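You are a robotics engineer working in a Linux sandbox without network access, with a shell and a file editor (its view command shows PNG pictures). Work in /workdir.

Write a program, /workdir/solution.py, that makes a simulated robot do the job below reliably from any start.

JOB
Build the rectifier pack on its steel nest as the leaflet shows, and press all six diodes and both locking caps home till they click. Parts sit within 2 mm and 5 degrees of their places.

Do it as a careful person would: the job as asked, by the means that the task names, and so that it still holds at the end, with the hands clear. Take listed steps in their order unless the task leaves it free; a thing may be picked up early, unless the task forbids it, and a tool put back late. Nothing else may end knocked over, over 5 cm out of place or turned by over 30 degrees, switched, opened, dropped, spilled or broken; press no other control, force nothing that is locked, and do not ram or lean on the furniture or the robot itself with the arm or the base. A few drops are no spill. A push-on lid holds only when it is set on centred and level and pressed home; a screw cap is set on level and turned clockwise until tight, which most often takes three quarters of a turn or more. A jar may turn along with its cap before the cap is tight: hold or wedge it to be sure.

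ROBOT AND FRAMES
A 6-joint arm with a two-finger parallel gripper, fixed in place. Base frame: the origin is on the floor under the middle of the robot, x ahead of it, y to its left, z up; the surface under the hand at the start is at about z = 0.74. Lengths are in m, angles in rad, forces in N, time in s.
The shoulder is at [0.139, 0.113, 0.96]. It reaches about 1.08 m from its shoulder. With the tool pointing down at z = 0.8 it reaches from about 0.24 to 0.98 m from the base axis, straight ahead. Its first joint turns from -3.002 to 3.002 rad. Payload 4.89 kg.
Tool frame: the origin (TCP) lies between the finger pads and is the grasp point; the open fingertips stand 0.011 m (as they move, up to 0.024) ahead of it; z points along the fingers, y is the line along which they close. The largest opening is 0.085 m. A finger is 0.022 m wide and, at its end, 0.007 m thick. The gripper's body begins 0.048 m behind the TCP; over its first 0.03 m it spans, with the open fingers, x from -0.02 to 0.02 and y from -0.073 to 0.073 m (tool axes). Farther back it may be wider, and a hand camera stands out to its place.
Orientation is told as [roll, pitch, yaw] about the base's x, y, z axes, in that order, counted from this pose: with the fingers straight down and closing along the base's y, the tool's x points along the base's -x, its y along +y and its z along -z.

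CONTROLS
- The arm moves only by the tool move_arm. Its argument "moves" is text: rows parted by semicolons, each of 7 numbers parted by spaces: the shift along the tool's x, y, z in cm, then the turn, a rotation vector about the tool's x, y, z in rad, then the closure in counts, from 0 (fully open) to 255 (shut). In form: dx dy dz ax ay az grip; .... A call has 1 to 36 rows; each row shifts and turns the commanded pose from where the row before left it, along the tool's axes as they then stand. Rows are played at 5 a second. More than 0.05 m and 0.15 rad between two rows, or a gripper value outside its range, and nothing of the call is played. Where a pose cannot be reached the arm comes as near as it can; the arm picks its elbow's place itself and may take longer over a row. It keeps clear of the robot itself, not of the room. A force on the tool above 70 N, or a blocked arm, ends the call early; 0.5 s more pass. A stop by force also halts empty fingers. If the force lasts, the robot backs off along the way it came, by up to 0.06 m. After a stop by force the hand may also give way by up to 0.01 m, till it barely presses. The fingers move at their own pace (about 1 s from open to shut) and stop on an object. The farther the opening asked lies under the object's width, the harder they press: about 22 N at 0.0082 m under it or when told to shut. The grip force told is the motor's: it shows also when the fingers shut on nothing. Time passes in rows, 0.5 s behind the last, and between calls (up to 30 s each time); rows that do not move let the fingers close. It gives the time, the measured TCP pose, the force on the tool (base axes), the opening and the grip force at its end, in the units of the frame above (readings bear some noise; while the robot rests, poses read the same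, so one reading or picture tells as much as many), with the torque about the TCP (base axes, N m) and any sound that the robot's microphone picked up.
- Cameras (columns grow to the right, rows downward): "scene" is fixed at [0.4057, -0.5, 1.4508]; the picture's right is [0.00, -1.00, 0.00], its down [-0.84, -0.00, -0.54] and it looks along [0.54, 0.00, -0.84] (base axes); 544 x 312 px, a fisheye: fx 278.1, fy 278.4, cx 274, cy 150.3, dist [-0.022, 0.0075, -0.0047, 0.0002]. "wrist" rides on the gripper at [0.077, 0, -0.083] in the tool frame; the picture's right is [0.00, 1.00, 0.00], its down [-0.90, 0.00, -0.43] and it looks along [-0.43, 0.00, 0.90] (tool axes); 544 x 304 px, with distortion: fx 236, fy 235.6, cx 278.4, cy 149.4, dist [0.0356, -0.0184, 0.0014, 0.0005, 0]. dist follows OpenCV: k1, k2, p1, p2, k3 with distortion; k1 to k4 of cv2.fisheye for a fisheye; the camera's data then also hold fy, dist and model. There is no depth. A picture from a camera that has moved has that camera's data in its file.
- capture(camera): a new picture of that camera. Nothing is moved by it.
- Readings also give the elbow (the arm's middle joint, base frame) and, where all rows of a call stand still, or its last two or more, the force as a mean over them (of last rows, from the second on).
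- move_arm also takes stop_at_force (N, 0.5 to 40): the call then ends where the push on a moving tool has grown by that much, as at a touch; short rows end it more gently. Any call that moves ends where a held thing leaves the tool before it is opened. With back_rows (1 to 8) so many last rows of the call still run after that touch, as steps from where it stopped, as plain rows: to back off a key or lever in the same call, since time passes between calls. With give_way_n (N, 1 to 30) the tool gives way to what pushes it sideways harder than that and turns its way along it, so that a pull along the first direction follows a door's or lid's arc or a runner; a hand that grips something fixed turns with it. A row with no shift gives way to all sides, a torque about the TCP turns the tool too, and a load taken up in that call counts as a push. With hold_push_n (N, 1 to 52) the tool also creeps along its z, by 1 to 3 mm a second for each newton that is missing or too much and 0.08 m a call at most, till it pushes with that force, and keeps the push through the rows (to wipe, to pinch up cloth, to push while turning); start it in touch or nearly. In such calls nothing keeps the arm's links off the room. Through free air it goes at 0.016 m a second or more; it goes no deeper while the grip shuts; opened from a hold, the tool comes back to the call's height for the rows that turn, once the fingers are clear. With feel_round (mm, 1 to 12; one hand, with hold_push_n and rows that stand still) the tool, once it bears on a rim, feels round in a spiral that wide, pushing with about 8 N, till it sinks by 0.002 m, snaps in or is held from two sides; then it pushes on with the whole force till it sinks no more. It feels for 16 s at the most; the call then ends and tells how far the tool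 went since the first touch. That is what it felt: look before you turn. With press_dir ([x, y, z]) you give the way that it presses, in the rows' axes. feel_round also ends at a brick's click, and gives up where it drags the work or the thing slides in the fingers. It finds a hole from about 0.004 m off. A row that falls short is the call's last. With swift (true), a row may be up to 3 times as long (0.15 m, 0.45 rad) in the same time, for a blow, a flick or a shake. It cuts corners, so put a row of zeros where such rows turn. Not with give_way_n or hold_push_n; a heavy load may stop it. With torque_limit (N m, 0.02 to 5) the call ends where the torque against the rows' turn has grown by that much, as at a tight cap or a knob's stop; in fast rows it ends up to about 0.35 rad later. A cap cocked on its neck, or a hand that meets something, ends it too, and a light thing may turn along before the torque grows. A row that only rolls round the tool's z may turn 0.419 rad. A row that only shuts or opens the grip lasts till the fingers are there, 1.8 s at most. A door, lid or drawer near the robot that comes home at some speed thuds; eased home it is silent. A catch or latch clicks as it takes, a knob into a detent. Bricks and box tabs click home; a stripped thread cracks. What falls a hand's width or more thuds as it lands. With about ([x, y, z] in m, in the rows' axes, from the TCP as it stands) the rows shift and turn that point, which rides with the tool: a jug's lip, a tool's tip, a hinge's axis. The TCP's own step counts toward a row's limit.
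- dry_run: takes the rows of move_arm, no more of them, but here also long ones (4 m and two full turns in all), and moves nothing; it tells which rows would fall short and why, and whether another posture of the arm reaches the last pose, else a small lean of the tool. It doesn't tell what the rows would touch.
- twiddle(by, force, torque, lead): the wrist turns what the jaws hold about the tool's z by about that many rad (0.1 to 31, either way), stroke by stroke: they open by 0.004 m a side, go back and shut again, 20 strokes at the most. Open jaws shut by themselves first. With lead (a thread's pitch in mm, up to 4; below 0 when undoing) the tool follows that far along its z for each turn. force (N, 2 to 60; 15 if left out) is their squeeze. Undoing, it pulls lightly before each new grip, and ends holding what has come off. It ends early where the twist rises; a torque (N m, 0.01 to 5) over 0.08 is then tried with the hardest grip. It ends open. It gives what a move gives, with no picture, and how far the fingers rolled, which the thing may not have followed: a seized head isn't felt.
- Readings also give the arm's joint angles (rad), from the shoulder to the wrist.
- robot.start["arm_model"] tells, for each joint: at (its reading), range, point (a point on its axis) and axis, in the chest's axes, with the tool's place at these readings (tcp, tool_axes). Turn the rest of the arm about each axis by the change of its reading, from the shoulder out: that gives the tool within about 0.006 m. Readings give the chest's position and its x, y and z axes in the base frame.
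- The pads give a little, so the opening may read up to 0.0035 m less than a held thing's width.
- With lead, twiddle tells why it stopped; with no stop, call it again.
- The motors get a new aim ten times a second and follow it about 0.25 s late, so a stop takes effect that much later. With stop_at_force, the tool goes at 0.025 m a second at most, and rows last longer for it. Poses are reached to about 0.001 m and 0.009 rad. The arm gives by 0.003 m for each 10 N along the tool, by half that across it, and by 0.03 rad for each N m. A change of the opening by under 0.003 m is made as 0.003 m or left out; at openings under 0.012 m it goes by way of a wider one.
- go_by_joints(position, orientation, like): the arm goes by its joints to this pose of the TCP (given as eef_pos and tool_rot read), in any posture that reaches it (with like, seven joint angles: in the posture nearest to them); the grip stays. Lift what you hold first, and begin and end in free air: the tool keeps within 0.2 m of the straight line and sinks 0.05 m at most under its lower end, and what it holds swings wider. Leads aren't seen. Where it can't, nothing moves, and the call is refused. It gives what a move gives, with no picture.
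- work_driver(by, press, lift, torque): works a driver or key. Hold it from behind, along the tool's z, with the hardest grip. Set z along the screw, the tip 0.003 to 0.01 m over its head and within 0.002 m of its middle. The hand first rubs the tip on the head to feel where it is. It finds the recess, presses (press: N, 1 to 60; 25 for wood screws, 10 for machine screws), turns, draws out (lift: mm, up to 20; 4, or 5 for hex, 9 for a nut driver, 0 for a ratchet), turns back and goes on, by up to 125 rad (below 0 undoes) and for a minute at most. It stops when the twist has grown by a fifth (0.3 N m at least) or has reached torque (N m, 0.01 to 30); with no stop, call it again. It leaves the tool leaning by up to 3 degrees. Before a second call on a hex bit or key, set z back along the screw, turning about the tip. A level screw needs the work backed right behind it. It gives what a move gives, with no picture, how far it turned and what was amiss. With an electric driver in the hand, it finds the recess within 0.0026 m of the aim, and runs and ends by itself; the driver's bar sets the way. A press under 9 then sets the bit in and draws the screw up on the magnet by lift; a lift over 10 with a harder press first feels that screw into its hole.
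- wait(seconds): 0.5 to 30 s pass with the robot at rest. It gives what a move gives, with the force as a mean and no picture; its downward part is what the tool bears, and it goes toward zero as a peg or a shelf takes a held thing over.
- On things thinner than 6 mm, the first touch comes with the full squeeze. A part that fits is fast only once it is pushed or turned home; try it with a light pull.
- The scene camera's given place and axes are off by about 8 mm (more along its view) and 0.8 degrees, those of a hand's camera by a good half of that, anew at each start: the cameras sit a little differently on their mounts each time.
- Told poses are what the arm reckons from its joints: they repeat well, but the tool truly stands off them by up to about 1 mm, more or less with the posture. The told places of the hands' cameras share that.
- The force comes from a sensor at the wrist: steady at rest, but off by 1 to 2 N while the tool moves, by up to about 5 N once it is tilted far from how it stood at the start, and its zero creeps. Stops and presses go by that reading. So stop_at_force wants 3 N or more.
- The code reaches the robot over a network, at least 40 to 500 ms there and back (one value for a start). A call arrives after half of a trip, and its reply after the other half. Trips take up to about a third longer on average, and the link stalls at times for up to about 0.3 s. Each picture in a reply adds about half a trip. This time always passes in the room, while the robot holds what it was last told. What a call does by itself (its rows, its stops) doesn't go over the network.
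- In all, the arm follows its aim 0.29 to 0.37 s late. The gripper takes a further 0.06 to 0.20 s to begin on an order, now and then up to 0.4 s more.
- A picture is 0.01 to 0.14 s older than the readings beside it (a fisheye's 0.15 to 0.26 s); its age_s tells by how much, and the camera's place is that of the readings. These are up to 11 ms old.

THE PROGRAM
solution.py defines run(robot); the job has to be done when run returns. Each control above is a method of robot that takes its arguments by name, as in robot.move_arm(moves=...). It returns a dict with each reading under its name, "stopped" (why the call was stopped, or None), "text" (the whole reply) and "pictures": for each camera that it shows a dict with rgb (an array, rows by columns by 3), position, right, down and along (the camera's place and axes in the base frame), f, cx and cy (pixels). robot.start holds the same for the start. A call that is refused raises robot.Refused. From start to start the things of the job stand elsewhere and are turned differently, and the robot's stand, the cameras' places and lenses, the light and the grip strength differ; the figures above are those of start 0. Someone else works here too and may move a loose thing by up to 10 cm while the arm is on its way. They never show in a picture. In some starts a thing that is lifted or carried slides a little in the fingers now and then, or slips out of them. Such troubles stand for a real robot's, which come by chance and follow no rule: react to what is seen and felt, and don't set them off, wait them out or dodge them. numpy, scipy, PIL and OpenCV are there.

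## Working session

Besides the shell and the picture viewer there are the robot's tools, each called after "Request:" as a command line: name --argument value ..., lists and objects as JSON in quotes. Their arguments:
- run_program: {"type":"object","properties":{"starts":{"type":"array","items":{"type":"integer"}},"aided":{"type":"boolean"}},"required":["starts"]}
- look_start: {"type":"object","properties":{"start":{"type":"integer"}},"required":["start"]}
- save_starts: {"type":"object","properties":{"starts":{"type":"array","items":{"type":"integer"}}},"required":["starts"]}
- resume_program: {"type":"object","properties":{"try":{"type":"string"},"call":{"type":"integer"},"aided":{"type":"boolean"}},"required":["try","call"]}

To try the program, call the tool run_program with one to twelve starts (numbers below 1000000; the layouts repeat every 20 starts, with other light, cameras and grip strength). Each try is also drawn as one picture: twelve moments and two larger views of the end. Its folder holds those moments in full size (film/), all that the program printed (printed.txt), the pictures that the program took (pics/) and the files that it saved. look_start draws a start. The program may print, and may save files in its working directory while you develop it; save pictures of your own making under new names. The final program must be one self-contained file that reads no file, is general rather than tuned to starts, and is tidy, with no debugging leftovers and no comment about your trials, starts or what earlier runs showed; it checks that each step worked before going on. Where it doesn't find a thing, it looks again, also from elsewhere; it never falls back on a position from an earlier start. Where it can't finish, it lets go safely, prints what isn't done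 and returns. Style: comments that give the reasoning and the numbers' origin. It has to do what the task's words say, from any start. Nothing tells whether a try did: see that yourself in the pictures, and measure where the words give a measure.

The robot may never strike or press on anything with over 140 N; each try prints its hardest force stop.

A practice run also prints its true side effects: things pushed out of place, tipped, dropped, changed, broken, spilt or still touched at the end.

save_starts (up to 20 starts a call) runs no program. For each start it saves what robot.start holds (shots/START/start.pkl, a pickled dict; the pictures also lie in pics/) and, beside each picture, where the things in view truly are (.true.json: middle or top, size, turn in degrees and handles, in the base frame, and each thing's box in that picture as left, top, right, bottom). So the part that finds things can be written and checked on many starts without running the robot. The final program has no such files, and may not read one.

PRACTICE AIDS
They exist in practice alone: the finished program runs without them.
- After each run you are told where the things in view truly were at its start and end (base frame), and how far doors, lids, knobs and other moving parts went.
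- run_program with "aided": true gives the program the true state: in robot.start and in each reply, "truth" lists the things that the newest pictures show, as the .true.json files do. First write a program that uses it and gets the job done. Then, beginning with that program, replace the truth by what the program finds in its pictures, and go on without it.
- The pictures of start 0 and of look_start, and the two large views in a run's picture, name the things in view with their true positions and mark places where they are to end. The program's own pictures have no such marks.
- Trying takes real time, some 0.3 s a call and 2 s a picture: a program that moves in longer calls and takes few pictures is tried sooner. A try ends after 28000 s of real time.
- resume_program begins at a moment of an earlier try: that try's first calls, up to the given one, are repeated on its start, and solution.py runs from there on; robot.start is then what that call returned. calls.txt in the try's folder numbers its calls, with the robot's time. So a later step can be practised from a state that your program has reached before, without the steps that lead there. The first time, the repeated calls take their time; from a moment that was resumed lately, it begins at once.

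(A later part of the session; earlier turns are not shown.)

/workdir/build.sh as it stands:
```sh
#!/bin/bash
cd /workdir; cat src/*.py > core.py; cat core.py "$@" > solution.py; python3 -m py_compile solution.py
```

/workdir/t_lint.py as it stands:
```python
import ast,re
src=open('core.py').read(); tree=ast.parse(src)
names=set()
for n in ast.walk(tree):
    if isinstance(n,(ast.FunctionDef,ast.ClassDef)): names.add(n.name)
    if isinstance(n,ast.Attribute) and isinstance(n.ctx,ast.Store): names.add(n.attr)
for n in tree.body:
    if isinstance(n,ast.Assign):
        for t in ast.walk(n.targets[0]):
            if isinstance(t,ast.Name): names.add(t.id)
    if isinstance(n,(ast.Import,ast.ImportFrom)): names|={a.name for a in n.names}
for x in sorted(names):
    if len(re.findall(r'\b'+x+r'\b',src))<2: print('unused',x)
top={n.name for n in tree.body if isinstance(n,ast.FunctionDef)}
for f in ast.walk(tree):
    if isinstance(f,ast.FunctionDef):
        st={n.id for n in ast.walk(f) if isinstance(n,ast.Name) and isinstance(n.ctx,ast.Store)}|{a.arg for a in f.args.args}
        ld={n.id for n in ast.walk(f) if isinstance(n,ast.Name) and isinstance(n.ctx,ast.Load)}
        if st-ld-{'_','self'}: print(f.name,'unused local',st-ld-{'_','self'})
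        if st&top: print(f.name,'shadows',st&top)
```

```bash
cd /workdir; cat src/40_vision.py
```

```text
# ---------------------------------------------------------------- pictures

# Log ratios green/red and green/blue of the bench's mat under white light.
MAT_TINT = np.array([0.235, 0.145])
CAMERA_AXES = np.array([[0, -0.9026, -0.4305], [1, 0, 0], [0, -0.4305, 0.9026]])  # as told
MOUNT = pose(CAMERA_MOUNT, CAMERA_AXES)


def tint_of(rgb):
    log = np.log(rgb + 4)
    return log[..., 1:2] - log[..., ::2]


def pad_strips(gap):
    """The pads' bare metal sides, which face the camera, in the tool frame (measured in pictures)."""
    pads, half, tip, face = Shape("pads"), gap / 2 / MM, tip_ahead(gap) / MM, np.array([1.0, 0, 0])
    for side in (-1, 1):
        inner, outer = side * (half + 1.54), side * (half + 6.74)
        for y in (inner, outer):
            pads.line([11.2, y, tip - 5], [11.2, y, tip - 35], face, face, 14)
        for z in (tip - 3.22, tip - 37.26):
            pads.line([11.2, inner + side, z], [11.2, outer - side, z], face, face, 5)
    return pads


class Camera:
    """The wrist camera: its colour balance and how it truly sits on its mount."""

    def __init__(self, arm):
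        self.arm = arm
        self.correction = np.eye(4)
        self.gains = np.ones(3, np.float32)
        self.finger_pictures = []

    def take(self):
        data = self.arm.robot.capture(camera="wrist")["pictures"]["wrist"]
        self.arm.note_bias(data)
        return Picture(self, data, self.arm.gap)

    def learn(self, picture):
        """Improves balance and mount from a picture with the fingers wide open; returns it redone.

        The mat's own colour is known, so its tint gives the colour cast. The camera sits
        some 5 mm off its told place; the pads show where, to 0.3 mm near the fingertips.
        """
        tint = tint_of(picture.soft)[picture.mat & picture.open]
        if len(tint) > 2000:
            red, blue = np.exp(np.median(tint, 0) - MAT_TINT)
            self.gains = self.gains * np.array([red, 1, blue], np.float32)
        own = copy.copy(picture)
        own.told, own.open = MOUNT, np.ones_like(picture.open)
        self.finger_pictures.append(own)
        pads, pictures = pad_strips(picture.gap), self.finger_pictures
        across = lattice(*[np.arange(-12, 12.1, 0.5) * MM] * 2) @ CAMERA_AXES[:, :2].T
        guesses, self.correction = [MOUNT @ inv(MOUNT @ self.correction)], np.eye(4)
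        guesses += [best_shift(pads, pose(CAMERA_AXES[:, 2] * depth), own, across)
                    for depth in np.arange(-18, 18.1, 2) * MM]
        guesses = [fit(pads, T, [own], [3 * MM] * 3 + [0.006] * 3, (3, 2)) for T in guesses]
        best = max(guesses, key=lambda T: sum(p.agreement(pads, T) for p in pictures))
        best = fit(pads, pose(best[:3, 3]), pictures, [3 * MM] * 3 + [0.006] * 3, (3, 2, 1.5))
        self.correction = inv(MOUNT) @ inv(best) @ MOUNT
        return Picture(self, picture.data, picture.gap)


class Picture:
    def __init__(self, camera, data, gap):
        self.camera, self.data, self.gap = camera, data, gap
        axes = Rotation.from_matrix(np.c_[data["right"], data["down"], data["along"]]).as_matrix()
        self.told = pose(data["position"], axes)
        self.tool = self.told @ inv(MOUNT)
        rgb = data["rgb"].astype(np.float32) * camera.gains
        self.sharp = cv2.GaussianBlur(rgb, (0, 0), 0.6)
        self.soft = cv2.GaussianBlur(rgb, (0, 0), 1.0)
        tint = tint_of(self.soft)
        # Greenness is 0.19 on the mat in any light, 0.1 or less on floor, walls and parts.
        self.mat = tint.mean(2) - 0.5 * np.maximum(abs(tint[..., 0] - tint[..., 1] - 0.09) - 0.2, 0) > 0.125
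        self.open = self.beside_fingers()

    def level(self):
        """Each pixel's brightness over that of the mat nearby, which takes out most of the shadows."""
        value, mat = self.soft.max(2), (self.mat & self.open).astype(np.float32)
        usual = np.median(value[mat > 0]) if mat.any() else value.mean()
        return value * (cv2.blur(mat, (61, 61)) + 0.02) / (cv2.blur(value * mat, (61, 61)) + 0.02 * usual)

    def colours(self):
        """How like each of the parts' colours each pixel is, 0 to 1 (tints measured in pictures)."""
        tint, level = tint_of(self.soft), self.level

        def near(middle, spread):
            return np.exp(-0.25 * ((((tint - middle) / spread) ** 2).sum(2)) ** 2)

        def ramp(image, zero, one):
            return np.clip((image - zero) / (one - zero), 0, 1)

        # Where the lamp shines on a cap, its tint is washed out or the picture is clipped.
        glare = np.maximum(ramp(level, 1.5, 1.75) * near([0.02, 0.07], [0.08, 0.07]),
                           ramp(self.data["rgb"].min(2).astype(np.float32), 215, 235))
        warmth = tint[..., 1] - tint[..., 0]
        red = ramp(tint[..., 0] + 0.7 * tint[..., 1], -0.3, -0.7)
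        brass = ramp(tint[..., 1] + 2 * tint[..., 0], 0.1, 0.3)
        return {"copper": ramp(warmth, 0.2, 0.5) * (1 - brass) * (1 - red),
                "red": red,
                "blue": near([0.58, -0.55], [0.25, 0.25]),
                "black": ramp(level, 0.85, 0.5) * near([-0.03, 0.05], [0.15, 0.17]),
                "cream": np.maximum(ramp(level, 0.45, 0.7) * near([0.01, 0.15], [0.07, 0.052]), glare),
                "metal": near([0.02, 0.035], [0.09, 0.065])}

    def telling(self, shape):
        """The colour by which a cap or a diode is first noticed."""
        return self.colours["cream"] if shape is CAP else self.colours["copper"] + self.colours["red"]

    def slopes(self):
        """The colour gradient's squares and product (xx, xy, yy) at each pixel."""
        x, y = (cv2.Sobel(self.sharp, cv2.CV_32F, *way) / 8 for way in ((1, 0), (0, 1)))
        return [(a * b).sum(2) * self.open for a, b in ((x, x), (x, y), (y, y))]

    def likeness(self, shape, T, shifts=np.zeros((1, 3)), others=()):
        """How well the picture shows a diode or cap at T moved by each of the shifts; a true one gets 0.6 or more.

        Counted are its colours on its surface, edges along its lines, and none of its colours just outside.
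        """
        eye, middle = apply(inv(T), self.eye[:3, 3]), apply(T, UP * 6 * MM)
        moves = (self.project(middle + shifts) - self.project(middle))[:, None]
        colour = 1.0
        for name, skin in shape.skin.items():
            weight = np.maximum((unit(eye - skin[:, :3]) * skin[:, 3:]).sum(1), 0) * ~shape.hides(skin[:, :3], eye)
            pixels = self.project(apply(T, skin[:, :3])) + moves
            like = np.where(self.shows(pixels), self.sample(self.colours[name], pixels), 0.15)
            colour = colour * ((like @ weight + 0.2) / (weight.sum() + 0.4)) ** (1 / len(shape.skin))
        _, pixels, normals = self.edge_points(shape, T, others)
        if len(pixels) < 10:
            return np.zeros(len(shifts))
        xx, xy, yy = (self.sample(image, pixels + moves) for image in self.slopes)
        across = np.maximum(normals[:, 0] ** 2 * xx + 2 * normals.prod(1) * xy + normals[:, 1] ** 2 * yy, 0)
        slope = np.maximum(np.sqrt(across) - np.sqrt(np.maximum(xx + yy - across, 0)), 0)
        hull = cv2.convexHull(self.project(apply(T, shape.edges[:, :3])).astype(np.float32))[:, 0]
        halo = hull + 3 * unit(hull - hull.mean(0)) + moves
        return 0.6 * (colour + (slope / (slope + 8)).mean(1) - self.sample(self.telling(shape), halo).mean(1))

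    @property
    def eye(self):
        return self.told @ self.camera.correction

    def project(self, points):
        local = apply(inv(self.eye), points)
        x, y = np.moveaxis(np.clip(local[..., :2] / np.maximum(local[..., 2:], 1e-3), -1.5, 1.5), -1, 0)
        k1, k2, p1, p2, k3 = self.data["dist"]
        r = x * x + y * y
        gain = 1 + r * (k1 + r * (k2 + r * k3))
        u = x * gain + 2 * p1 * x * y + p2 * (r + 2 * x * x)
        v = y * gain + p1 * (r + 2 * y * y) + 2 * p2 * x * y
        return np.stack([u * self.data["f"] + self.data["cx"], v * self.data["fy"] + self.data["cy"]], -1)

    def rays(self, pixels):
        """The pixels' lines of sight in the camera's frame."""
        d = self.data
        matrix = np.array([[d["f"], 0, d["cx"]], [0, d["fy"], d["cy"]], [0, 0, 1.0]])
        ideal = cv2.undistortPoints(np.array(pixels, float).reshape(-1, 1, 2), matrix, np.array(d["dist"], float))
        return np.c_[ideal[:, 0], np.ones(len(ideal))]

    def ground(self, rays, z):
        """Where the lines of sight meet the height z."""
        rays = rays @ self.eye[:3, :3].T
        return self.eye[:3, 3] + rays * (z - self.eye[2, 3]) / np.minimum(rays[:, 2:], -1e-3)

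    def beside_fingers(self):
        """Pixels that the gripper leaves free: pad, finger and linkage as three blocks a side."""
        free = np.ones(self.mat.shape, np.uint8)
        half, tip = self.gap / 2 / MM, tip_ahead(self.gap) / MM
        pad = [half, half + 7]
        blocks = (np.vstack([lattice([-11, 11], pad, [tip - 2, tip - 45]), lattice([-9, 9], pad, [tip])]),
                  lattice([-8, 8], [half, half + 15], [tip - 15, tip - 60]),
                  np.vstack([lattice([-15, 15], [half - 2, half + 29], [tip - 46]),
                             lattice([-16, 16], [0, 68], [-66])]))
        for block in blocks:
            for side in (-1, 1):
                pixels = self.project(apply(self.tool, block * [MM, side * MM, MM]))
                cv2.fillConvexPoly(free, cv2.convexHull(np.round(pixels).astype(np.int32)), 0)
        return cv2.erode(free, disc(1), borderValue=0).astype(bool)

    def covered_by(self, points):
        """The pixels in and just round the hull of the points."""
        hull = cv2.convexHull(np.round(self.project(points)).astype(np.int32))
        inside = cv2.fillConvexPoly(np.zeros(self.mat.shape, np.uint8), hull, 1)
        return cv2.polylines(inside, [hull], True, 1, 4) > 0

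    def sample(self, image, pixels):
        if pixels.size == 0:
            return np.zeros(pixels.shape[:-1])
        rows = pixels.astype(np.float32).reshape(-1, *pixels.shape[-2:])
        return cv2.remap(image.astype(np.float32, copy=False), rows, None, cv2.INTER_LINEAR).reshape(pixels.shape[:-1])

    def shows(self, pixels):
        return self.sample(self.open, pixels) > 0.99

    def edge_points(self, shape, T, others=()):
        """The shape's visible edge points with their pixels and the normals there."""
        eye = self.eye[:3, 3]
        points, along = shape.seen_from(apply(inv(T), eye))
        points, along = apply(T, points), along @ T[:3, :3].T
        pixels = self.project(points)
        keep = self.shows(pixels) & ~covered(points, eye, others)
        points, along, pixels = points[keep], along[keep], pixels[keep]
        tangent = unit(self.project(points + along * 0.1 * MM) - pixels)
        return points, pixels, np.c_[-tangent[:, 1], tangent[:, 0]]

    def contrast(self, pixels, normals, reach):
        """Colour gradient along each normal, every quarter pixel out to reach."""
        steps = np.arange(-reach - 0.5, reach + 0.51, 0.25)
        profile = 0
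        for aside in (-0.8, 0, 0.8):
            line = (pixels + aside * normals[:, ::-1] * [-1, 1])[:, None] + steps[:, None] * normals[:, None]
            line = line.astype(np.float32)
            profile = profile + cv2.remap(self.sharp, line[..., 0], line[..., 1], cv2.INTER_CUBIC) / 3
        return steps[2:-2], np.linalg.norm(profile[:, 4:] - profile[:, :-4], axis=2)

    def pull(self, points, normals):
        """How far each edge moves across itself, in pixels, per m that its point moves."""
        local = apply(inv(self.eye), points)
        across = np.c_[normals, -(normals * local[:, :2]).sum(1) / local[:, 2]]
        return (across * self.data["f"] / local[:, 2:]) @ self.eye[:3, :3].T

    def match(self, shape, T, reach, others=()):
        """Finds the nearest strong edge for each edge point: points, pulls, misses (px), weights."""
        points, pixels, normals = self.edge_points(shape, T, others)
        if len(points) < 5:
            return np.zeros((1, 3)), np.zeros((1, 3)), np.full(1, 9.0), np.zeros(1)
        steps, slope = self.contrast(pixels, normals, reach)
        peak = (slope[:, 1:-1] >= slope[:, 2:]) & (slope[:, 1:-1] > slope[:, :-2])
        score = peak * slope[:, 1:-1] * np.exp(-0.5 * (steps[1:-1] / (0.6 * reach)) ** 2)
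        row, best = np.arange(len(points)), score.argmax(1) + 1
        a, b, c = slope[row, best - 1], slope[row, best], slope[row, best + 1]
        found = score.max(1) > 0
        miss = np.where(found, steps[best] + 0.125 * (a - c) / np.minimum(a - 2 * b + c, -1e-6), reach)
        weight = found * np.clip((b - 2) / 14, 0, 1) / (1 + (miss / (0.25 * reach)) ** 2)
        return points, self.pull(points, normals), miss, weight

    def agreement(self, shape, T, others=()):
        """0 to 1: how much of the shape's edges the picture shows, right where they should be."""
        return float(self.match(shape, T, 2.0, others)[3].mean())


EDGE_NOISE = 0.5  # px; wider than the scatter of one point, since neighbours err alike


def fit(shape, T, pictures, spread, reaches=(4, 2.5, 1.5), others=(), axes=np.eye(3)):
    """Refines a pose on the edges in the pictures.

    spread tells how far T may be off, as three shifts and three turns in the given axes.
    """
    basis = np.kron(np.eye(2), axes) * np.array(spread, float)
    prior, amount = T, np.zeros(6)
    for reach in np.repeat(reaches, 2):
        normal, right = np.eye(6), -amount
        for picture in pictures:
            points, pull, miss, weight = picture.match(shape, T, reach, others)
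            J = np.c_[pull, np.cross(points - T[:3, 3], pull)] @ basis / EDGE_NOISE
            normal = normal + J.T @ (J * weight[:, None])
            right = right + J.T @ (weight * miss / EDGE_NOISE)
        amount = amount + np.linalg.solve(normal, right)
        T = nudged(prior, basis @ amount)
    return T


def best_shift(shape, T, picture, shifts, others=()):
    """Of T moved by each of the shifts (rows of 3 or 6), the one with most edge under its lines."""
    points, pixels, normals = picture.edge_points(shape, T, others)
    if len(points) < 5:
        return T
    shifts = np.pad(shifts, ((0, 0), (0, 6 - shifts.shape[1])))
    pull = picture.pull(points, normals)
    moves = np.c_[pull, np.cross(points - T[:3, 3], pull)] @ shifts.T
    steps, slope = picture.contrast(pixels, normals, np.ceil(min(abs(moves).max() + 1, 40)))
    slope = slope / (slope + 15)  # so that a few glints do not outvote the rest
    index = np.clip(np.round((moves - steps[0]) * 4).astype(int), 0, len(steps) - 1)
    return nudged(T, shifts[np.take_along_axis(slope, index, 1).sum(0).argmax()])


def most_like(shape, T, picture, shifts, others=()):
    """Of T moved by each of the shifts, the best likeness and its pose."""
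    likeness = picture.likeness(shape, T, shifts, others)
    return float(likeness.max()), shifted(T, shifts[likeness.argmax()])


class PlanView:
    """A grid of square cells on a level plane, along the axes of a frame."""

    def __init__(self, frame, xs, ys, cell):
        self.frame, self.cell, self.corner = frame, cell, np.array([xs[0], ys[0]])
        self.x, self.y = np.arange(*xs, cell), np.arange(*ys, cell)
        self.shape = (len(self.x), len(self.y))
        self.points = apply(frame, lattice(self.x, self.y, [0])).reshape(*self.shape, 3)

    def index(self, points):
        cells = np.round((apply(inv(self.frame), points)[..., :2] - self.corner) / self.cell).astype(int)
        return tuple(np.moveaxis(np.clip(cells, 0, np.array(self.shape) - 1), -1, 0))

    def draw(self, picture, image):
        """The image as it lies on the plane, and which cells it covers."""
        pixels = picture.project(self.points)
        steep = unit(picture.eye[:3, 3] - self.points)[..., 2] > 0.45
        return picture.sample(image, pixels), picture.shows(pixels) & steep


def search_outline(plan, votes, shape, yaws):
    """Slides and turns a shape's outline over a plan of votes (+1 like the thing, -1 like the mat).

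    Returns the best score (1 is perfect) and its pose on the plan.
    """
    radius = int((abs(shape.edges[:, :2]).max() * 1.2 + 20 * MM) / plan.cell)
    cells = np.arange(-radius, radius + 1) * plan.cell
    points = lattice(cells, cells, [0]).reshape(len(cells), len(cells), 3)
    body, near, far = (shape.height(points, grow * MM) > 0 for grow in (0, 4, 12))
    margin = far & ~near
    outline = (body / body.sum() - margin / margin.sum()).astype(np.float32) / 2
    best = (-1.0, None)
    for yaw in yaws:
        mask = cv2.warpAffine(outline, cv2.getRotationMatrix2D((radius, radius), yaw / DEG, 1), outline.shape)
        score = cv2.filter2D(votes.astype(np.float32), -1, mask, borderType=cv2.BORDER_CONSTANT)
        cell = np.unravel_index(score.argmax(), score.shape)
        if score[cell] > best[0]:
            best = (float(score[cell]), pose(plan.points[cell], plan.frame[:3, :3] @ rot(UP * yaw)))
    return best
```

```bash
cd /workdir; ./build.sh dev/log.py; python3 t_lint.py; cp -r src old/src_024
```

```text
unused numpy
unused run
```

Request:
run_program --starts '[44,45,46,47,48,49,50,51,52,53,54,55]'

```text
start 44: the program ran to its end; ended at 907 s after 390 calls; force stops 0; side effects: none; picture: runs/024_start44/film.png
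truly, at the start (base frame, m): large heat sink middle [0.549, 0.23, 0.754], turned 92.0 degrees; lead frame middle [0.674, 0.173, 0.744], turned -130.0 degrees; small heat sink middle [0.735, -0.124, 0.747], turned -89.0 degrees; black diode middle [0.724, 0.081, 0.746], turned -91.0 degrees; black diode middle [0.556, 0.039, 0.746], turned -117.0 degrees; black diode middle [0.489, 0.021, 0.746], turned 92.0 degrees; red diode middle [0.486, 0.07, 0.746], turned 52.0 degrees; red diode middle [0.758, 0.097, 0.746], turned -97.0 degrees; red diode middle [0.804, 0.012, 0.746], turned 46.0 degrees; locking cap middle [0.596, -0.173, 0.746], turned -97.0 degrees; locking cap middle [0.575, -0.247, 0.746], turned -37.0 degrees; regulator carton middle [0.537, 0.355, 0.75], turned -4.0 degrees
truly, at the end (base frame, m): large heat sink middle [0.647, 0.03, 0.77], turned -90.0 degrees; lead frame middle [0.644, 0.032, 0.766], turned -90.0 degrees; small heat sink middle [0.641, 0.031, 0.777], turned -90.0 degrees; black diode middle [0.657, 0.073, 0.768], turned 71.0 degrees; black diode middle [0.679, 0.03, 0.768], turned 16.0 degrees; black diode middle [0.657, -0.012, 0.768], turned 140.0 degrees; red diode middle [0.644, 0.055, 0.782], turned -5.0 degrees; red diode middle [0.656, 0.031, 0.782], turned 108.0 degrees; red diode middle [0.644, 0.007, 0.782], turned 122.0 degrees; locking cap middle [0.622, -0.005, 0.782], turned -88.0 degrees; locking cap middle [0.622, 0.066, 0.782], turned -30.0 degrees; bearing carton middle [0.652, 0.355, 0.748], turned -85.0 degrees; regulator carton middle [0.537, 0.355, 0.75], turned -4.0 degrees; rectifier leaflet middle [0.977, 0.0, 0.873], turned -100.0 degrees; brush carton middle [0.747, 0.44, 0.748], turned -98.0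 degrees; brown mailer right inner wall middle [0.583, 0.462, 0.741], turned to 0.0 degrees (shut 90.0, open 0.0)
truly, parts that move: brown mailer right inner wall turns from 90 (shut) to 0 (open) degrees: 0 at the start, 0 to 0 on the way, 0 at the end; brown mailer right wall top turns from 90 (shut) to 0 (open) degrees: 0 at the start, 0 to 0 on the way, 0 at the end; brown mailer right back ear turns from 90 (shut) to 0 (open) degrees: 0 at the start, 0 to 0 on the way, 0 at the end; brown mailer right outer wall turns from 90 (shut) to 0 (open) degrees: -0 at the start, -0 to -0 on the way, -0 at the end; brown mailer right front ear turns from 90 (shut) to 0 (open) degrees: -0 at the start, -0 to -0 on the way, -0 at the end; brown mailer right lid wing turns from 90 (shut) to 0 (open) degrees: 0 at the start, 0 to 0 on the way, 0 at the end
real s 905 cpu 77 pics 71 left 0 ['row 11: the held thing left the tool', 'the fingers missed the red diode'] []

start 45: the program ran to its end; ended at 742 s after 356 calls; force stops 0; side effects: none; picture: runs/024_start45/film.png
truly, at the start (base frame, m): large heat sink middle [0.568, 0.074, 0.754], turned -93.0 degrees; lead frame middle [0.671, 0.214, 0.744], turned 30.0 degrees; small heat sink middle [0.753, -0.118, 0.747], turned 179.0 degrees; black diode middle [0.674, -0.215, 0.746], turned 15.0 degrees; black diode middle [0.801, 0.161, 0.746], turned 45.0 degrees; black diode middle [0.773, -0.222, 0.746], turned -5.0 degrees; red diode middle [0.6, -0.094, 0.746], turned 41.0 degrees; red diode middle [0.558, -0.187, 0.746], turned -60.0 degrees; locking cap middle [0.711, -0.216, 0.746], turned -155.0 degrees
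truly, at the end (base frame, m): large heat sink middle [0.697, 0.03, 0.77], turned -90.0 degrees; lead frame middle [0.694, 0.033, 0.766], turned -90.0 degrees; small heat sink middle [0.691, 0.031, 0.777], turned -90.0 degrees; black diode middle [0.729, 0.03, 0.768], turned -131.0 degrees; black diode middle [0.707, 0.073, 0.768], turned 69.0 degrees; black diode middle [0.707, -0.012, 0.768], turned 76.0 degrees; red diode middle [0.694, 0.007, 0.782], turned 109.0 degrees; red diode middle [0.694, 0.055, 0.782], turned 71.0 degrees; red diode middle [0.706, 0.031, 0.782], turned 106.0 degrees; locking cap middle [0.672, 0.066, 0.782], turned -151.0 degrees; locking cap middle [0.672, -0.005, 0.782], turned 110.0 degrees; bearing carton middle [0.702, 0.355, 0.748], turned -85.0 degrees; regulator carton middle [0.587, 0.355, 0.75], turned -4.0 degrees; rectifier leaflet middle [1.026, -0.013, 0.873], turned -75.0 degrees; brush carton middle [0.797, 0.44, 0.748], turned -98.0 degrees; brown mailer right inner wall middle [0.633, 0.462, 0.741], turned to 0.0 degrees (shut 90.0, open 0.0)
truly, parts that move: brown mailer right inner wall turns from 90 (shut) to 0 (open) degrees: 0 at the start, 0 to 0 on the way, 0 at the end; brown mailer right wall top turns from 90 (shut) to 0 (open) degrees: 0 at the start, 0 to 0 on the way, 0 at the end; brown mailer right back ear turns from 90 (shut) to 0 (open) degrees: 0 at the start, 0 to 0 on the way, 0 at the end; brown mailer right outer wall turns from 90 (shut) to 0 (open) degrees: -0 at the start, -0 to -0 on the way, -0 at the end; brown mailer right lid wing turns from 90 (shut) to 0 (open) degrees: 0 at the start, 0 to 0 on the way, 0 at the end; brown mailer right front ear turns from 90 (shut) to 0 (open) degrees: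 -0 at the start, -0 to -0 on the way, -0 at the end; brown mailer back wall turns from 90 (shut) to 0 (open) degrees: -0 at the start, -0 to -0 on the way, -0 at the end
real s 783 cpu 58 pics 65 left 0 ['the fingers missed the black diode'] []

start 46: the program ran to its end; ended at 830 s after 394 calls; force stops 0; side effects: none; picture: runs/024_start46/film.png
truly, at the start (base frame, m): large heat sink middle [0.605, 0.131, 0.754], turned -90.0 degrees; lead frame middle [0.746, 0.075, 0.744], turned 179.0 degrees; small heat sink middle [0.889, 0.205, 0.747], turned 166.0 degrees; black diode middle [0.586, -0.095, 0.746], turned -114.0 degrees; black diode middle [0.678, -0.01, 0.746], turned -102.0 degrees; black diode middle [0.616, -0.17, 0.746], turned -149.0 degrees; red diode middle [0.834, -0.202, 0.746], turned 39.0 degrees; red diode middle [0.829, -0.271, 0.746], turned 95.0 degrees; regulator carton middle [0.637, 0.255, 0.75], turned -4.0 degrees; brown mailer right inner wall middle [0.683, 0.362, 0.741], turned to 0.0 degrees (shut 90.0, open 0.0); brown mailer right front ear middle [0.593, 0.45, 0.741], turned to -0.0 degrees (shut 90.0, open 0.0); brown mailer right wall top middle [0.683, 0.399, 0.741], turned to 0.0 degrees (shut 90.0, open 0.0); bearing carton middle [0.752, 0.255, 0.748], turned -85.0 degrees; brown mailer right outer wall middle [0.683, 0.437, 0.741], turned to -0.0 degrees (shut 90.0, open 0.0); brown mailer front wall middle [0.592, 0.56, 0.741], turned to 0.0 degrees (shut 90.0, open 0.0); brown mailer right back ear middle [0.773, 0.45, 0.741], turned to 0.0 degrees (shut 90.0, open 0.0)
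truly, at the end (base frame, m): large heat sink middle [0.747, -0.07, 0.77], turned -90.0 degrees; lead frame middle [0.744, -0.068, 0.766], turned -90.0 degrees; small heat sink middle [0.742, -0.07, 0.777], turned -90.0 degrees; black diode middle [0.757, -0.113, 0.768], turned -71.0 degrees; black diode middle [0.757, -0.027, 0.768], turned 70.0 degrees; black diode middle [0.779, -0.07, 0.768], turned -15.0 degrees; red diode middle [0.745, -0.046, 0.782], turned 15.0 degrees; red diode middle [0.757, -0.07, 0.782], turned 14.0 degrees; red diode middle [0.745, -0.094, 0.782], turned 109.0 degrees; locking cap middle [0.722, -0.034, 0.782], turned -101.0 degrees; locking cap middle [0.722, -0.106, 0.782], turned 1.0 degrees; rectifier leaflet middle [1.026, -0.116, 0.873], turned -98.0 degrees; bearing carton middle [0.752, 0.255, 0.748], turned -85.0 degrees; regulator carton middle [0.637, 0.255, 0.75], turned -4.0 degrees; brush carton middle [0.847, 0.34, 0.748], turned -98.0 degrees
truly, parts that move: brown mailer right inner wall turns from 90 (shut) to 0 (open) degrees: 0 at the start, 0 to 0 on the way, 0 at the end; brown mailer right front ear turns from 90 (shut) to 0 (open) degrees: -0 at the start, -0 to -0 on the way, -0 at the end; brown mailer right wall top turns from 90 (shut) to 0 (open) degrees: 0 at the start, 0 to 0 on the way, 0 at the end; brown mailer right outer wall turns from 90 (shut) to 0 (open) degrees: -0 at the start, -0 to -0 on the way, -0 at the end; brown mailer front wall turns from 90 (shut) to 0 (open) degrees: 0 at the start, 0 to 0 on the way, 0 at the end; brown mailer right back ear turns from 90 (shut) to 0 (open) degrees: 0 at the start, 0 to 0 on the way, 0 at the end
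real s 872 cpu 87 pics 71 left 0 ['row 5: the held thing left the tool', 'row 14: the held thing left the tool', 'the fingers missed the small heat sink'] []

start 47: the program ran to its end; ended at 737 s after 362 calls; force stops 0; side effects: none; picture: runs/024_start47/film.png
truly, at the start (base frame, m): large heat sink middle [0.654, 0.229, 0.754], turned 2.0 degrees; lead frame middle [0.809, 0.246, 0.744], turned -68.0 degrees; small heat sink middle [0.68, 0.021, 0.747], turned 31.0 degrees; black diode middle [0.727, -0.268, 0.746], turned 175.0 degrees; red diode middle [0.908, -0.012, 0.746], turned -93.0 degrees; red diode middle [0.682, -0.05, 0.746], turned -10.0 degrees; red diode middle [0.79, -0.17, 0.746], turned 6.0 degrees; locking cap middle [0.68, 0.102, 0.746], turned -21.0 degrees
truly, at the end (base frame, m): large heat sink middle [0.797, 0.08, 0.77], turned -90.0 degrees; lead frame middle [0.794, 0.081, 0.766], turned -90.0 degrees; small heat sink middle [0.791, 0.079, 0.777], turned -90.0 degrees; black diode middle [0.807, 0.037, 0.768], turned 137.0 degrees; black diode middle [0.807, 0.122, 0.768], turned 39.0 degrees; black diode middle [0.829, 0.08, 0.768], turned 16.0 degrees; red diode middle [0.794, 0.103, 0.782], turned 44.0 degrees; red diode middle [0.794, 0.055, 0.782], turned 82.0 degrees; red diode middle [0.806, 0.079, 0.782], turned 105.0 degrees; locking cap middle [0.772, 0.115, 0.782], turned -29.0 degrees; locking cap middle [0.772, 0.044, 0.782], turned -34.0 degrees; rectifier leaflet middle [1.081, 0.129, 0.873], turned -80.0 degrees; bearing carton middle [0.802, 0.405, 0.748], turned -85.0 degrees; regulator carton middle [0.687, 0.405, 0.75], turned -4.0 degrees; brush carton middle [0.897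, 0.49, 0.748], turned -98.0 degrees; brown mailer right inner wall middle [0.733, 0.512, 0.741], turned to 0.0 degrees (shut 90.0, open 0.0)
truly, parts that move: brown mailer right inner wall turns from 90 (shut) to 0 (open) degrees: 0 at the start, 0 to 0 on the way, 0 at the end; brown mailer right wall top turns from 90 (shut) to 0 (open) degrees: 0 at the start, 0 to 0 on the way, 0 at the end; brown mailer right outer wall turns from 90 (shut) to 0 (open) degrees: -0 at the start, -0 to -0 on the way, -0 at the end; brown mailer right back ear turns from 90 (shut) to 0 (open) degrees: 0 at the start, 0 to 0 on the way, 0 at the end; brown mailer right front ear turns from 90 (shut) to 0 (open) degrees: -0 at the start, -0 to -0 on the way, -0 at the end; brown mailer right lid wing turns from 90 (shut) to 0 (open) degrees: 0 at the start, 0 to 0 on the way, 0 at the end
real s 821 cpu 61 pics 65 left 0 [] []

start 48: the program ran to its end; ended at 925 s after 432 calls; force stops 0; side effects: none; picture: runs/024_start48/film.png
truly, at the start (base frame, m): large heat sink middle [0.655, 0.171, 0.754], turned -98.0 degrees; lead frame middle [0.826, 0.204, 0.744], turned -71.0 degrees; small heat sink middle [0.667, 0.005, 0.747], turned -5.0 degrees; locking cap middle [0.669, -0.091, 0.746], turned -162.0 degrees; locking cap middle [0.612, -0.252, 0.746], turned -87.0 degrees; regulator carton middle [0.687, 0.355, 0.75], turned -4.0 degrees
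truly, at the end (base frame, m): large heat sink middle [0.797, 0.03, 0.77], turned -90.0 degrees; lead frame middle [0.794, 0.032, 0.766], turned -90.0 degrees; small heat sink middle [0.791, 0.03, 0.777], turned -90.0 degrees; black diode middle [0.829, 0.03, 0.768], turned -16.0 degrees; black diode middle [0.807, -0.013, 0.768], turned 139.0 degrees; black diode middle [0.807, 0.072, 0.768], turned 68.0 degrees; red diode middle [0.794, 0.054, 0.782], turned 92.0 degrees; red diode middle [0.794, 0.006, 0.782], turned 66.0 degrees; red diode middle [0.807, 0.03, 0.782], turned 15.0 degrees; locking cap middle [0.772, -0.006, 0.782], turned -171.0 degrees; locking cap middle [0.772, 0.065, 0.782], turned -78.0 degrees; rectifier leaflet middle [1.04, -0.008, 0.873], turned -91.0 degrees; bearing carton middle [0.802, 0.355, 0.748], turned -85.0 degrees; regulator carton middle [0.687, 0.355, 0.75], turned -4.0 degrees; brush carton middle [0.897, 0.44, 0.748], turned -98.0 degrees; brown mailer right inner wall middle [0.733, 0.462, 0.741], turned to 0.0 degrees (shut 90.0, open 0.0)
truly, parts that move: brown mailer right inner wall turns from 90 (shut) to 0 (open) degrees: 0 at the start, 0 to 0 on the way, 0 at the end; brown mailer right wall top turns from 90 (shut) to 0 (open) degrees: 0 at the start, 0 to 0 on the way, 0 at the end; brown mailer right back ear turns from 90 (shut) to 0 (open) degrees: 0 at the start, 0 to 0 on the way, 0 at the end; brown mailer right outer wall turns from 90 (shut) to 0 (open) degrees: -0 at the start, -0 to -0 on the way, -0 at the end; brown mailer right front ear turns from 90 (shut) to 0 (open) degrees: -0 at the start, -0 to -0 on the way, -0 at the end; brown mailer right lid wing turns from 90 (shut) to 0 (open) degrees: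 0 at the start, 0 to 0 on the way, 0 at the end
real s 909 cpu 90 pics 78 left 0 ['row 8: the held thing left the tool', 'the fingers missed the black diode', 'row 4: the held thing left the tool', 'row 6: the held thing left the tool'] []

start 49: the program ran to its end; ended at 775 s after 364 calls; force stops 0; side effects: none; picture: runs/024_start49/film.png
truly, at the start (base frame, m): large heat sink middle [0.69, 0.175, 0.754], turned -143.0 degrees; lead frame middle [0.724, -0.209, 0.744], turned -170.0 degrees; small heat sink middle [0.849, 0.114, 0.747], turned 170.0 degrees; black diode middle [0.569, -0.059, 0.746], turned 171.0 degrees; black diode middle [0.604, 0.046, 0.746], turned -31.0 degrees; red diode middle [0.633, -0.103, 0.746], turned 142.0 degrees; red diode middle [0.571, -0.324, 0.746], turned -89.0 degrees; locking cap middle [0.898, -0.199, 0.746], turned 147.0 degrees; locking cap middle [0.636, -0.253, 0.746], turned 161.0 degrees
truly, at the end (base frame, m): large heat sink middle [0.747, -0.02, 0.77], turned -90.0 degrees; lead frame middle [0.744, -0.019, 0.766], turned -90.0 degrees; small heat sink middle [0.741, -0.021, 0.777], turned -90.0 degrees; black diode middle [0.757, 0.022, 0.768], turned 46.0 degrees; black diode middle [0.779, -0.021, 0.768], turned 3.0 degrees; black diode middle [0.757, -0.063, 0.768], turned 139.0 degrees; red diode middle [0.756, -0.021, 0.782], turned 14.0 degrees; red diode middle [0.744, 0.003, 0.782], turned 70.0 degrees; red diode middle [0.743, -0.045, 0.782], turned 78.0 degrees; locking cap middle [0.722, -0.056, 0.782], turned 156.0 degrees; locking cap middle [0.722, 0.015, 0.782], turned 155.0 degrees; bearing carton middle [0.752, 0.305, 0.748], turned -85.0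 degrees; regulator carton middle [0.637, 0.305, 0.75], turned -4.0 degrees; rectifier leaflet middle [1.068, 0.038, 0.873], turned -85.0 degrees; brush carton middle [0.847, 0.39, 0.748], turned -98.0 degrees; brown mailer right inner wall middle [0.683, 0.412, 0.741], turned to 0.0 degrees (shut 90.0, open 0.0)
truly, parts that move: brown mailer right inner wall turns from 90 (shut) to 0 (open) degrees: 0 at the start, 0 to 0 on the way, 0 at the end; brown mailer right wall top turns from 90 (shut) to 0 (open) degrees: 0 at the start, 0 to 0 on the way, 0 at the end; brown mailer right back ear turns from 90 (shut) to 0 (open) degrees: 0 at the start, 0 to 0 on the way, 0 at the end; brown mailer right outer wall turns from 90 (shut) to 0 (open) degrees: -0 at the start, -0 to -0 on the way, -0 at the end; brown mailer right front ear turns from 90 (shut) to 0 (open) degrees: -0 at the start, -0 to -0 on the way, -0 at the end; brown mailer right lid wing turns from 90 (shut) to 0 (open) degrees: 0 at the start, 0 to 0 on the way, 0 at the end
real s 801 cpu 72 pics 70 left 0 ['row 6: the held thing left the tool', 'row 5: the held thing left the tool', 'row 5: the held thing left the tool'] []

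start 50: the program ran to its end; ended at 756 s after 343 calls; force stops 0; side effects: none; picture: runs/024_start50/film.png
truly, at the start (base frame, m): large heat sink middle [0.557, 0.266, 0.754], turned -77.0 degrees; lead frame middle [0.714, 0.306, 0.744], turned -99.0 degrees; small heat sink middle [0.84, 0.292, 0.747], turned -178.0 degrees; black diode middle [0.52, 0.156, 0.746], turned 112.0 degrees; black diode middle [0.757, -0.009, 0.746], turned -120.0 degrees; black diode middle [0.641, 0.231, 0.746], turned -64.0 degrees; red diode middle [0.707, -0.011, 0.746], turned 159.0 degrees; red diode middle [0.772, 0.092, 0.746], turned 17.0 degrees; locking cap middle [0.632, -0.051, 0.746], turned -165.0 degrees; locking cap middle [0.628, 0.075, 0.746], turned -41.0 degrees; regulator carton middle [0.587, 0.455, 0.75], turned -4.0 degrees; bearing carton middle [0.702, 0.455, 0.748], turned -85.0 degrees
truly, at the end (base frame, m): large heat sink middle [0.697, 0.13, 0.77], turned -90.0 degrees; lead frame middle [0.693, 0.131, 0.766], turned -90.0 degrees; small heat sink middle [0.691, 0.13, 0.777], turned -90.0 degrees; black diode middle [0.707, 0.087, 0.768], turned 107.0 degrees; black diode middle [0.707, 0.172, 0.768], turned 92.0 degrees; black diode middle [0.729, 0.13, 0.768], turned 123.0 degrees; red diode middle [0.694, 0.106, 0.782], turned 105.0 degrees; red diode middle [0.706, 0.13, 0.782], turned 106.0 degrees; red diode middle [0.694, 0.154, 0.782], turned 54.0 degrees; locking cap middle [0.672, 0.094, 0.782], turned -158.0 degrees; locking cap middle [0.672, 0.165, 0.782], turned -35.0 degrees; bearing carton middle [0.702, 0.455, 0.748], turned -85.0 degrees; regulator carton middle [0.587, 0.455, 0.75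], turned -4.0 degrees; rectifier leaflet middle [0.981, -0.021, 0.873], turned -81.0 degrees; brush carton middle [0.797, 0.54, 0.748], turned -98.0 degrees; brown mailer right inner wall middle [0.633, 0.562, 0.741], turned to 0.0 degrees (shut 90.0, open 0.0)
truly, parts that move: brown mailer right inner wall turns from 90 (shut) to 0 (open) degrees: 0 at the start, 0 to 0 on the way, 0 at the end; brown mailer right wall top turns from 90 (shut) to 0 (open) degrees: 0 at the start, 0 to 0 on the way, 0 at the end; brown mailer right back ear turns from 90 (shut) to 0 (open) degrees: 0 at the start, 0 to 0 on the way, 0 at the end; brown mailer right outer wall turns from 90 (shut) to 0 (open) degrees: -0 at the start, -0 to -0 on the way, -0 at the end; brown mailer right front ear turns from 90 (shut) to 0 (open) degrees: -0 at the start, -0 to -0 on the way, -0 at the end; brown mailer right lid wing turns from 90 (shut) to 0 (open) degrees: 0 at the start, 0 to 0 on the way, 0 at the end
real s 799 cpu 60 pics 61 left 0 [] []

start 51: the program ran to its end; ended at 766 s after 371 calls; force stops 0; side effects: none; picture: runs/024_start51/film.png
truly, at the start (base frame, m): large heat sink middle [0.618, 0.221, 0.754], turned -5.0 degrees; lead frame middle [0.788, 0.295, 0.744], turned -136.0 degrees; small heat sink middle [0.873, 0.187, 0.747], turned 167.0 degrees; black diode middle [0.833, -0.076, 0.746], turned -29.0 degrees; black diode middle [0.903, -0.066, 0.746], turned 7.0 degrees; red diode middle [0.856, 0.112, 0.746], turned 53.0 degrees; red diode middle [0.63, 0.114, 0.746], turned -110.0 degrees; red diode middle [0.618, -0.077, 0.746], turned -142.0 degrees; locking cap middle [0.605, -0.27, 0.746], turned 49.0 degrees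; locking cap middle [0.806, -0.229, 0.746], turned -88.0 degrees
truly, at the end (base frame, m): large heat sink middle [0.747, 0.08, 0.77], turned -90.0 degrees; lead frame middle [0.743, 0.081, 0.766], turned -90.0 degrees; small heat sink middle [0.741, 0.079, 0.777], turned -90.0 degrees; black diode middle [0.757, 0.122, 0.768], turned 50.0 degrees; black diode middle [0.779, 0.08, 0.768], turned 105.0 degrees; black diode middle [0.757, 0.037, 0.768], turned 101.0 degrees; red diode middle [0.744, 0.056, 0.782], turned 110.0 degrees; red diode middle [0.756, 0.079, 0.782], turned 105.0 degrees; red diode middle [0.744, 0.103, 0.782], turned 74.0 degrees; locking cap middle [0.722, 0.115, 0.782], turned 43.0 degrees; locking cap middle [0.722, 0.044, 0.782], turned -74.0 degrees; bearing carton middle [0.752, 0.405, 0.748], turned -85.0 degrees; regulator carton middle [0.637, 0.405, 0.75], turned -4.0 degrees; rectifier leaflet middle [1.072, 0.04, 0.873], turned -94.0 degrees; brush carton middle [0.847, 0.49, 0.748], turned -98.0 degrees
truly, parts that move: brown mailer right inner wall turns from 90 (shut) to 0 (open) degrees: 0 at the start, 0 to 0 on the way, 0 at the end; brown mailer right wall top turns from 90 (shut) to 0 (open) degrees: 0 at the start, 0 to 0 on the way, 0 at the end; brown mailer right back ear turns from 90 (shut) to 0 (open) degrees: 0 at the start, 0 to 0 on the way, 0 at the end; brown mailer right outer wall turns from 90 (shut) to 0 (open) degrees: -0 at the start, -0 to -0 on the way, -0 at the end; brown mailer right lid wing turns from 90 (shut) to 0 (open) degrees: 0 at the start, 0 to 0 on the way, 0 at the end; brown mailer lid turns from 90 (shut) to 0 (open) degrees: -0 at the start, -0 to -0 on the way, -0 at the end
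real s 823 cpu 62 pics 64 left 0 [] []

start 52: the program ran to its end; ended at 700 s after 350 calls; force stops 0; side effects: none; picture: runs/024_start52/film.png
truly, at the start (base frame, m): large heat sink middle [0.661, 0.271, 0.754], turned 44.0 degrees; lead frame middle [0.809, 0.297, 0.744], turned -143.0 degrees; small heat sink middle [0.859, 0.167, 0.747], turned -106.0 degrees; black diode middle [0.585, 0.031, 0.746], turned 93.0 degrees; black diode middle [0.859, 0.002, 0.746], turned -38.0 degrees; black diode middle [0.59, -0.279, 0.746], turned 163.0 degrees; red diode middle [0.583, 0.104, 0.746], turned -177.0 degrees; red diode middle [0.707, -0.157, 0.746], turned 134.0 degrees; red diode middle [0.546, -0.053, 0.746], turned -93.0 degrees; locking cap middle [0.89, -0.102, 0.746], turned 19.0 degrees; locking cap middle [0.64, 0.004, 0.746], turned 34.0 degrees; regulator carton middle [0.637, 0.405, 0.75], turned -4.0 degrees; bearing carton middle [0.752, 0.405, 0.748], turned -85.0 degrees
truly, at the end (base frame, m): large heat sink middle [0.747, 0.08, 0.77], turned -90.0 degrees; lead frame middle [0.744, 0.082, 0.766], turned -90.0 degrees; small heat sink middle [0.741, 0.08, 0.777], turned -90.0 degrees; black diode middle [0.757, 0.037, 0.768], turned 109.0 degrees; black diode middle [0.757, 0.123, 0.768], turned 51.0 degrees; black diode middle [0.779, 0.08, 0.768], turned 122.0 degrees; red diode middle [0.744, 0.104, 0.782], turned 73.0 degrees; red diode middle [0.757, 0.08, 0.782], turned 104.0 degrees; red diode middle [0.744, 0.057, 0.782], turned 109.0 degrees; locking cap middle [0.722, 0.044, 0.782], turned 26.0 degrees; locking cap middle [0.722, 0.116, 0.782], turned 43.0 degrees; rectifier leaflet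 middle [1.028, 0.012, 0.873], turned -93.0 degrees; bearing carton middle [0.752, 0.405, 0.748], turned -85.0 degrees; regulator carton middle [0.637, 0.405, 0.75], turned -4.0 degrees; brush carton middle [0.847, 0.49, 0.748], turned -98.0 degrees; brown mailer right inner wall middle [0.683, 0.512, 0.741], turned to 0.0 degrees (shut 90.0, open 0.0)
truly, parts that move: brown mailer right inner wall turns from 90 (shut) to 0 (open) degrees: 0 at the start, 0 to 0 on the way, 0 at the end; brown mailer right wall top turns from 90 (shut) to 0 (open) degrees: 0 at the start, 0 to 0 on the way, 0 at the end; brown mailer right back ear turns from 90 (shut) to 0 (open) degrees: 0 at the start, 0 to 0 on the way, 0 at the end; brown mailer right outer wall turns from 90 (shut) to 0 (open) degrees: -0 at the start, -0 to -0 on the way, -0 at the end; brown mailer right front ear turns from 90 (shut) to 0 (open) degrees: -0 at the start, -0 to -0 on the way, -0 at the end
real s 755 cpu 55 pics 65 left 0 [] []

start 53: the program ran to its end; ended at 747 s after 350 calls; force stops 0; side effects: none; picture: runs/024_start53/film.png
truly, at the start (base frame, m): large heat sink middle [0.509, 0.283, 0.754], turned 30.0 degrees; lead frame middle [0.653, 0.282, 0.744], turned -93.0 degrees; small heat sink middle [0.761, 0.31, 0.747], turned -70.0 degrees; black diode middle [0.478, -0.201, 0.746], turned 37.0 degrees; black diode middle [0.529, 0.134, 0.746], turned -5.0 degrees; red diode middle [0.773, 0.035, 0.746], turned 90.0 degrees; red diode middle [0.73, -0.072, 0.746], turned -68.0 degrees; red diode middle [0.671, -0.024, 0.746], turned 116.0 degrees; locking cap middle [0.575, 0.124, 0.746], turned -179.0 degrees
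truly, at the end (base frame, m): large heat sink middle [0.647, 0.13, 0.77], turned -90.0 degrees; lead frame middle [0.643, 0.132, 0.766], turned -90.0 degrees; small heat sink middle [0.641, 0.13, 0.777], turned -90.0 degrees; black diode middle [0.657, 0.088, 0.768], turned 92.0 degrees; black diode middle [0.679, 0.13, 0.768], turned 126.0 degrees; black diode middle [0.657, 0.173, 0.768], turned 67.0 degrees; red diode middle [0.644, 0.107, 0.782], turned 111.0 degrees; red diode middle [0.644, 0.154, 0.782], turned 81.0 degrees; red diode middle [0.656, 0.131, 0.782], turned 104.0 degrees; locking cap middle [0.622, 0.166, 0.782], turned -169.0 degrees; locking cap middle [0.622, 0.095, 0.782], turned -136.0 degrees; rectifier leaflet middle [0.934, 0.165, 0.873], turned -88.0 degrees; bearing carton middle [0.652, 0.455, 0.748], turned -85.0 degrees; regulator carton middle [0.537, 0.455, 0.75], turned -4.0 degrees; brush carton middle [0.747, 0.54, 0.748], turned -98.0 degrees; brown mailer right inner wall middle [0.583, 0.562, 0.741], turned to 0.0 degrees (shut 90.0, open 0.0)
truly, parts that move: brown mailer right inner wall turns from 90 (shut) to 0 (open) degrees: 0 at the start, 0 to 0 on the way, 0 at the end; brown mailer right wall top turns from 90 (shut) to 0 (open) degrees: 0 at the start, 0 to 0 on the way, 0 at the end; brown mailer right back ear turns from 90 (shut) to 0 (open) degrees: 0 at the start, 0 to 0 on the way, 0 at the end; brown mailer right front ear turns from 90 (shut) to 0 (open) degrees: -0 at the start, -0 to -0 on the way, -0 at the end; brown mailer right lid wing turns from 90 (shut) to 0 (open) degrees: 0 at the start, 0 to 0 on the way, 0 at the end; brown mailer lid turns from 90 (shut) to 0 (open) degrees: -0 at the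 start, -0 to -0 on the way, -0 at the end
real s 791 cpu 52 pics 61 left 0 [] []

start 54: the program ran to its end; ended at 652 s after 335 calls; force stops 0; side effects: none; picture: runs/024_start54/film.png
truly, at the start (base frame, m): large heat sink middle [0.545, 0.034, 0.754], turned -86.0 degrees; lead frame middle [0.676, 0.242, 0.744], turned -109.0 degrees; small heat sink middle [0.792, 0.085, 0.747], turned 65.0 degrees; black diode middle [0.764, -0.237, 0.746], turned 78.0 degrees; black diode middle [0.641, -0.078, 0.746], turned 55.0 degrees; black diode middle [0.708, -0.158, 0.746], turned 12.0 degrees; red diode middle [0.778, 0.178, 0.746], turned -159.0 degrees; red diode middle [0.515, -0.091, 0.746], turned 159.0 degrees; red diode middle [0.824, 0.005, 0.746], turned -130.0 degrees; locking cap middle [0.732, -0.201, 0.746], turned 27.0 degrees; regulator carton middle [0.587, 0.355, 0.75], turned -4.0 degrees; bearing carton middle [0.702, 0.355, 0.748], turned -85.0 degrees; brown mailer right inner wall middle [0.633, 0.462, 0.741], turned to 0.0 degrees (shut 90.0, open 0.0)
truly, at the end (base frame, m): large heat sink middle [0.697, 0.03, 0.77], turned -90.0 degrees; lead frame middle [0.694, 0.032, 0.766], turned -90.0 degrees; small heat sink middle [0.691, 0.03, 0.777], turned -90.0 degrees; black diode middle [0.729, 0.03, 0.768], turned -15.0 degrees; black diode middle [0.707, 0.073, 0.768], turned 94.0 degrees; black diode middle [0.707, -0.012, 0.768], turned 108.0 degrees; red diode middle [0.694, 0.006, 0.782], turned 109.0 degrees; red diode middle [0.694, 0.054, 0.782], turned 70.0 degrees; red diode middle [0.707, 0.03, 0.782], turned 104.0 degrees; locking cap middle [0.672, -0.005, 0.782], turned 34.0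 degrees; locking cap middle [0.672, 0.066, 0.782], turned 57.0 degrees; rectifier leaflet middle [0.988, -0.034, 0.873], turned -97.0 degrees; bearing carton middle [0.702, 0.355, 0.748], turned -85.0 degrees; regulator carton middle [0.587, 0.355, 0.75], turned -4.0 degrees; brush carton middle [0.797, 0.44, 0.748], turned -98.0 degrees; brown mailer right inner wall middle [0.633, 0.462, 0.741], turned to 0.0 degrees (shut 90.0, open 0.0)
truly, parts that move: brown mailer right inner wall turns from 90 (shut) to 0 (open) degrees: 0 at the start, 0 to 0 on the way, 0 at the end; brown mailer right wall top turns from 90 (shut) to 0 (open) degrees: 0 at the start, 0 to 0 on the way, 0 at the end; brown mailer right back ear turns from 90 (shut) to 0 (open) degrees: 0 at the start, 0 to 0 on the way, 0 at the end; brown mailer right outer wall turns from 90 (shut) to 0 (open) degrees: -0 at the start, -0 to -0 on the way, -0 at the end; brown mailer right lid wing turns from 90 (shut) to 0 (open) degrees: 0 at the start, 0 to 0 on the way, 0 at the end; brown mailer right front ear turns from 90 (shut) to 0 (open) degrees: -0 at the start, -0 to -0 on the way, -0 at the end; brown mailer back wall turns from 90 (shut) to 0 (open) degrees: -0 at the start, -0 to -0 on the way, -0 at the end
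real s 740 cpu 61 pics 64 left 0 ["the lead frame doesn't sit in its place"] []

start 55: the program ran to its end; ended at 784 s after 350 calls; force stops 0; side effects: none; picture: runs/024_start55/film.png
truly, at the start (base frame, m): large heat sink middle [0.386, -0.623, 0.754], turned 5.0 degrees; lead frame middle [0.365, -0.745, 0.744], turned 150.0 degrees; small heat sink middle [0.338, -0.862, 0.747], turned -9.0 degrees
truly, at the end (base frame, m): large heat sink middle [0.18, -0.747, 0.77], turned 180.0 degrees; lead frame middle [0.182, -0.743, 0.766], turned 180.0 degrees; small heat sink middle [0.18, -0.741, 0.777], turned 180.0 degrees; black diode middle [0.223, -0.757, 0.768], turned -20.0 degrees; black diode middle [0.138, -0.757, 0.768], turned 22.0 degrees; black diode middle [0.18, -0.779, 0.768], turned -74.0 degrees; red diode middle [0.204, -0.744, 0.782], turned -19.0 degrees; red diode middle [0.18, -0.756, 0.782], turned -78.0 degrees; red diode middle [0.156, -0.744, 0.782], turned 29.0 degrees; locking cap middle [0.216, -0.722, 0.782], turned 71.0 degrees; locking cap middle [0.145, -0.722, 0.782], turned -120.0 degrees; bearing carton middle [0.505, -0.752, 0.748], turned -175.0 degrees; regulator carton middle [0.505, -0.637, 0.75], turned -94.0 degrees; rectifier leaflet middle [0.251, -1.068, 0.873], turned 171.0 degrees; brush carton middle [0.59, -0.847, 0.748], turned 172.0 degrees; brown mailer right inner wall middle [0.612, -0.683, 0.741], turned to 0.0 degrees (shut 90.0, open 0.0)
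truly, parts that move: brown mailer right front ear turns from 90 (shut) to 0 (open) degrees: -0 at the start, -0 to -0 on the way, -0 at the end; brown mailer right inner wall turns from 90 (shut) to 0 (open) degrees: 0 at the start, 0 to 0 on the way, 0 at the end; brown mailer right wall top turns from 90 (shut) to 0 (open) degrees: 0 at the start, 0 to 0 on the way, 0 at the end; brown mailer right outer wall turns from 90 (shut) to 0 (open) degrees: -0 at the start, -0 to -0 on the way, -0 at the end; brown mailer right lid wing turns from 90 (shut) to 0 (open) degrees: 0 at the start, 0 to 0 on the way, 0 at the end; brown mailer front wall turns from 90 (shut) to 0 (open) degrees: 0 at the start, 0 to 0 on the way, 0 at the end; brown mailer right back ear turns from 90 (shut) to 0 (open) degrees: 0 at the start, 0 to 0 on the way, 0 at the end
real s 797 cpu 57 pics 65 left 0 [] []
```

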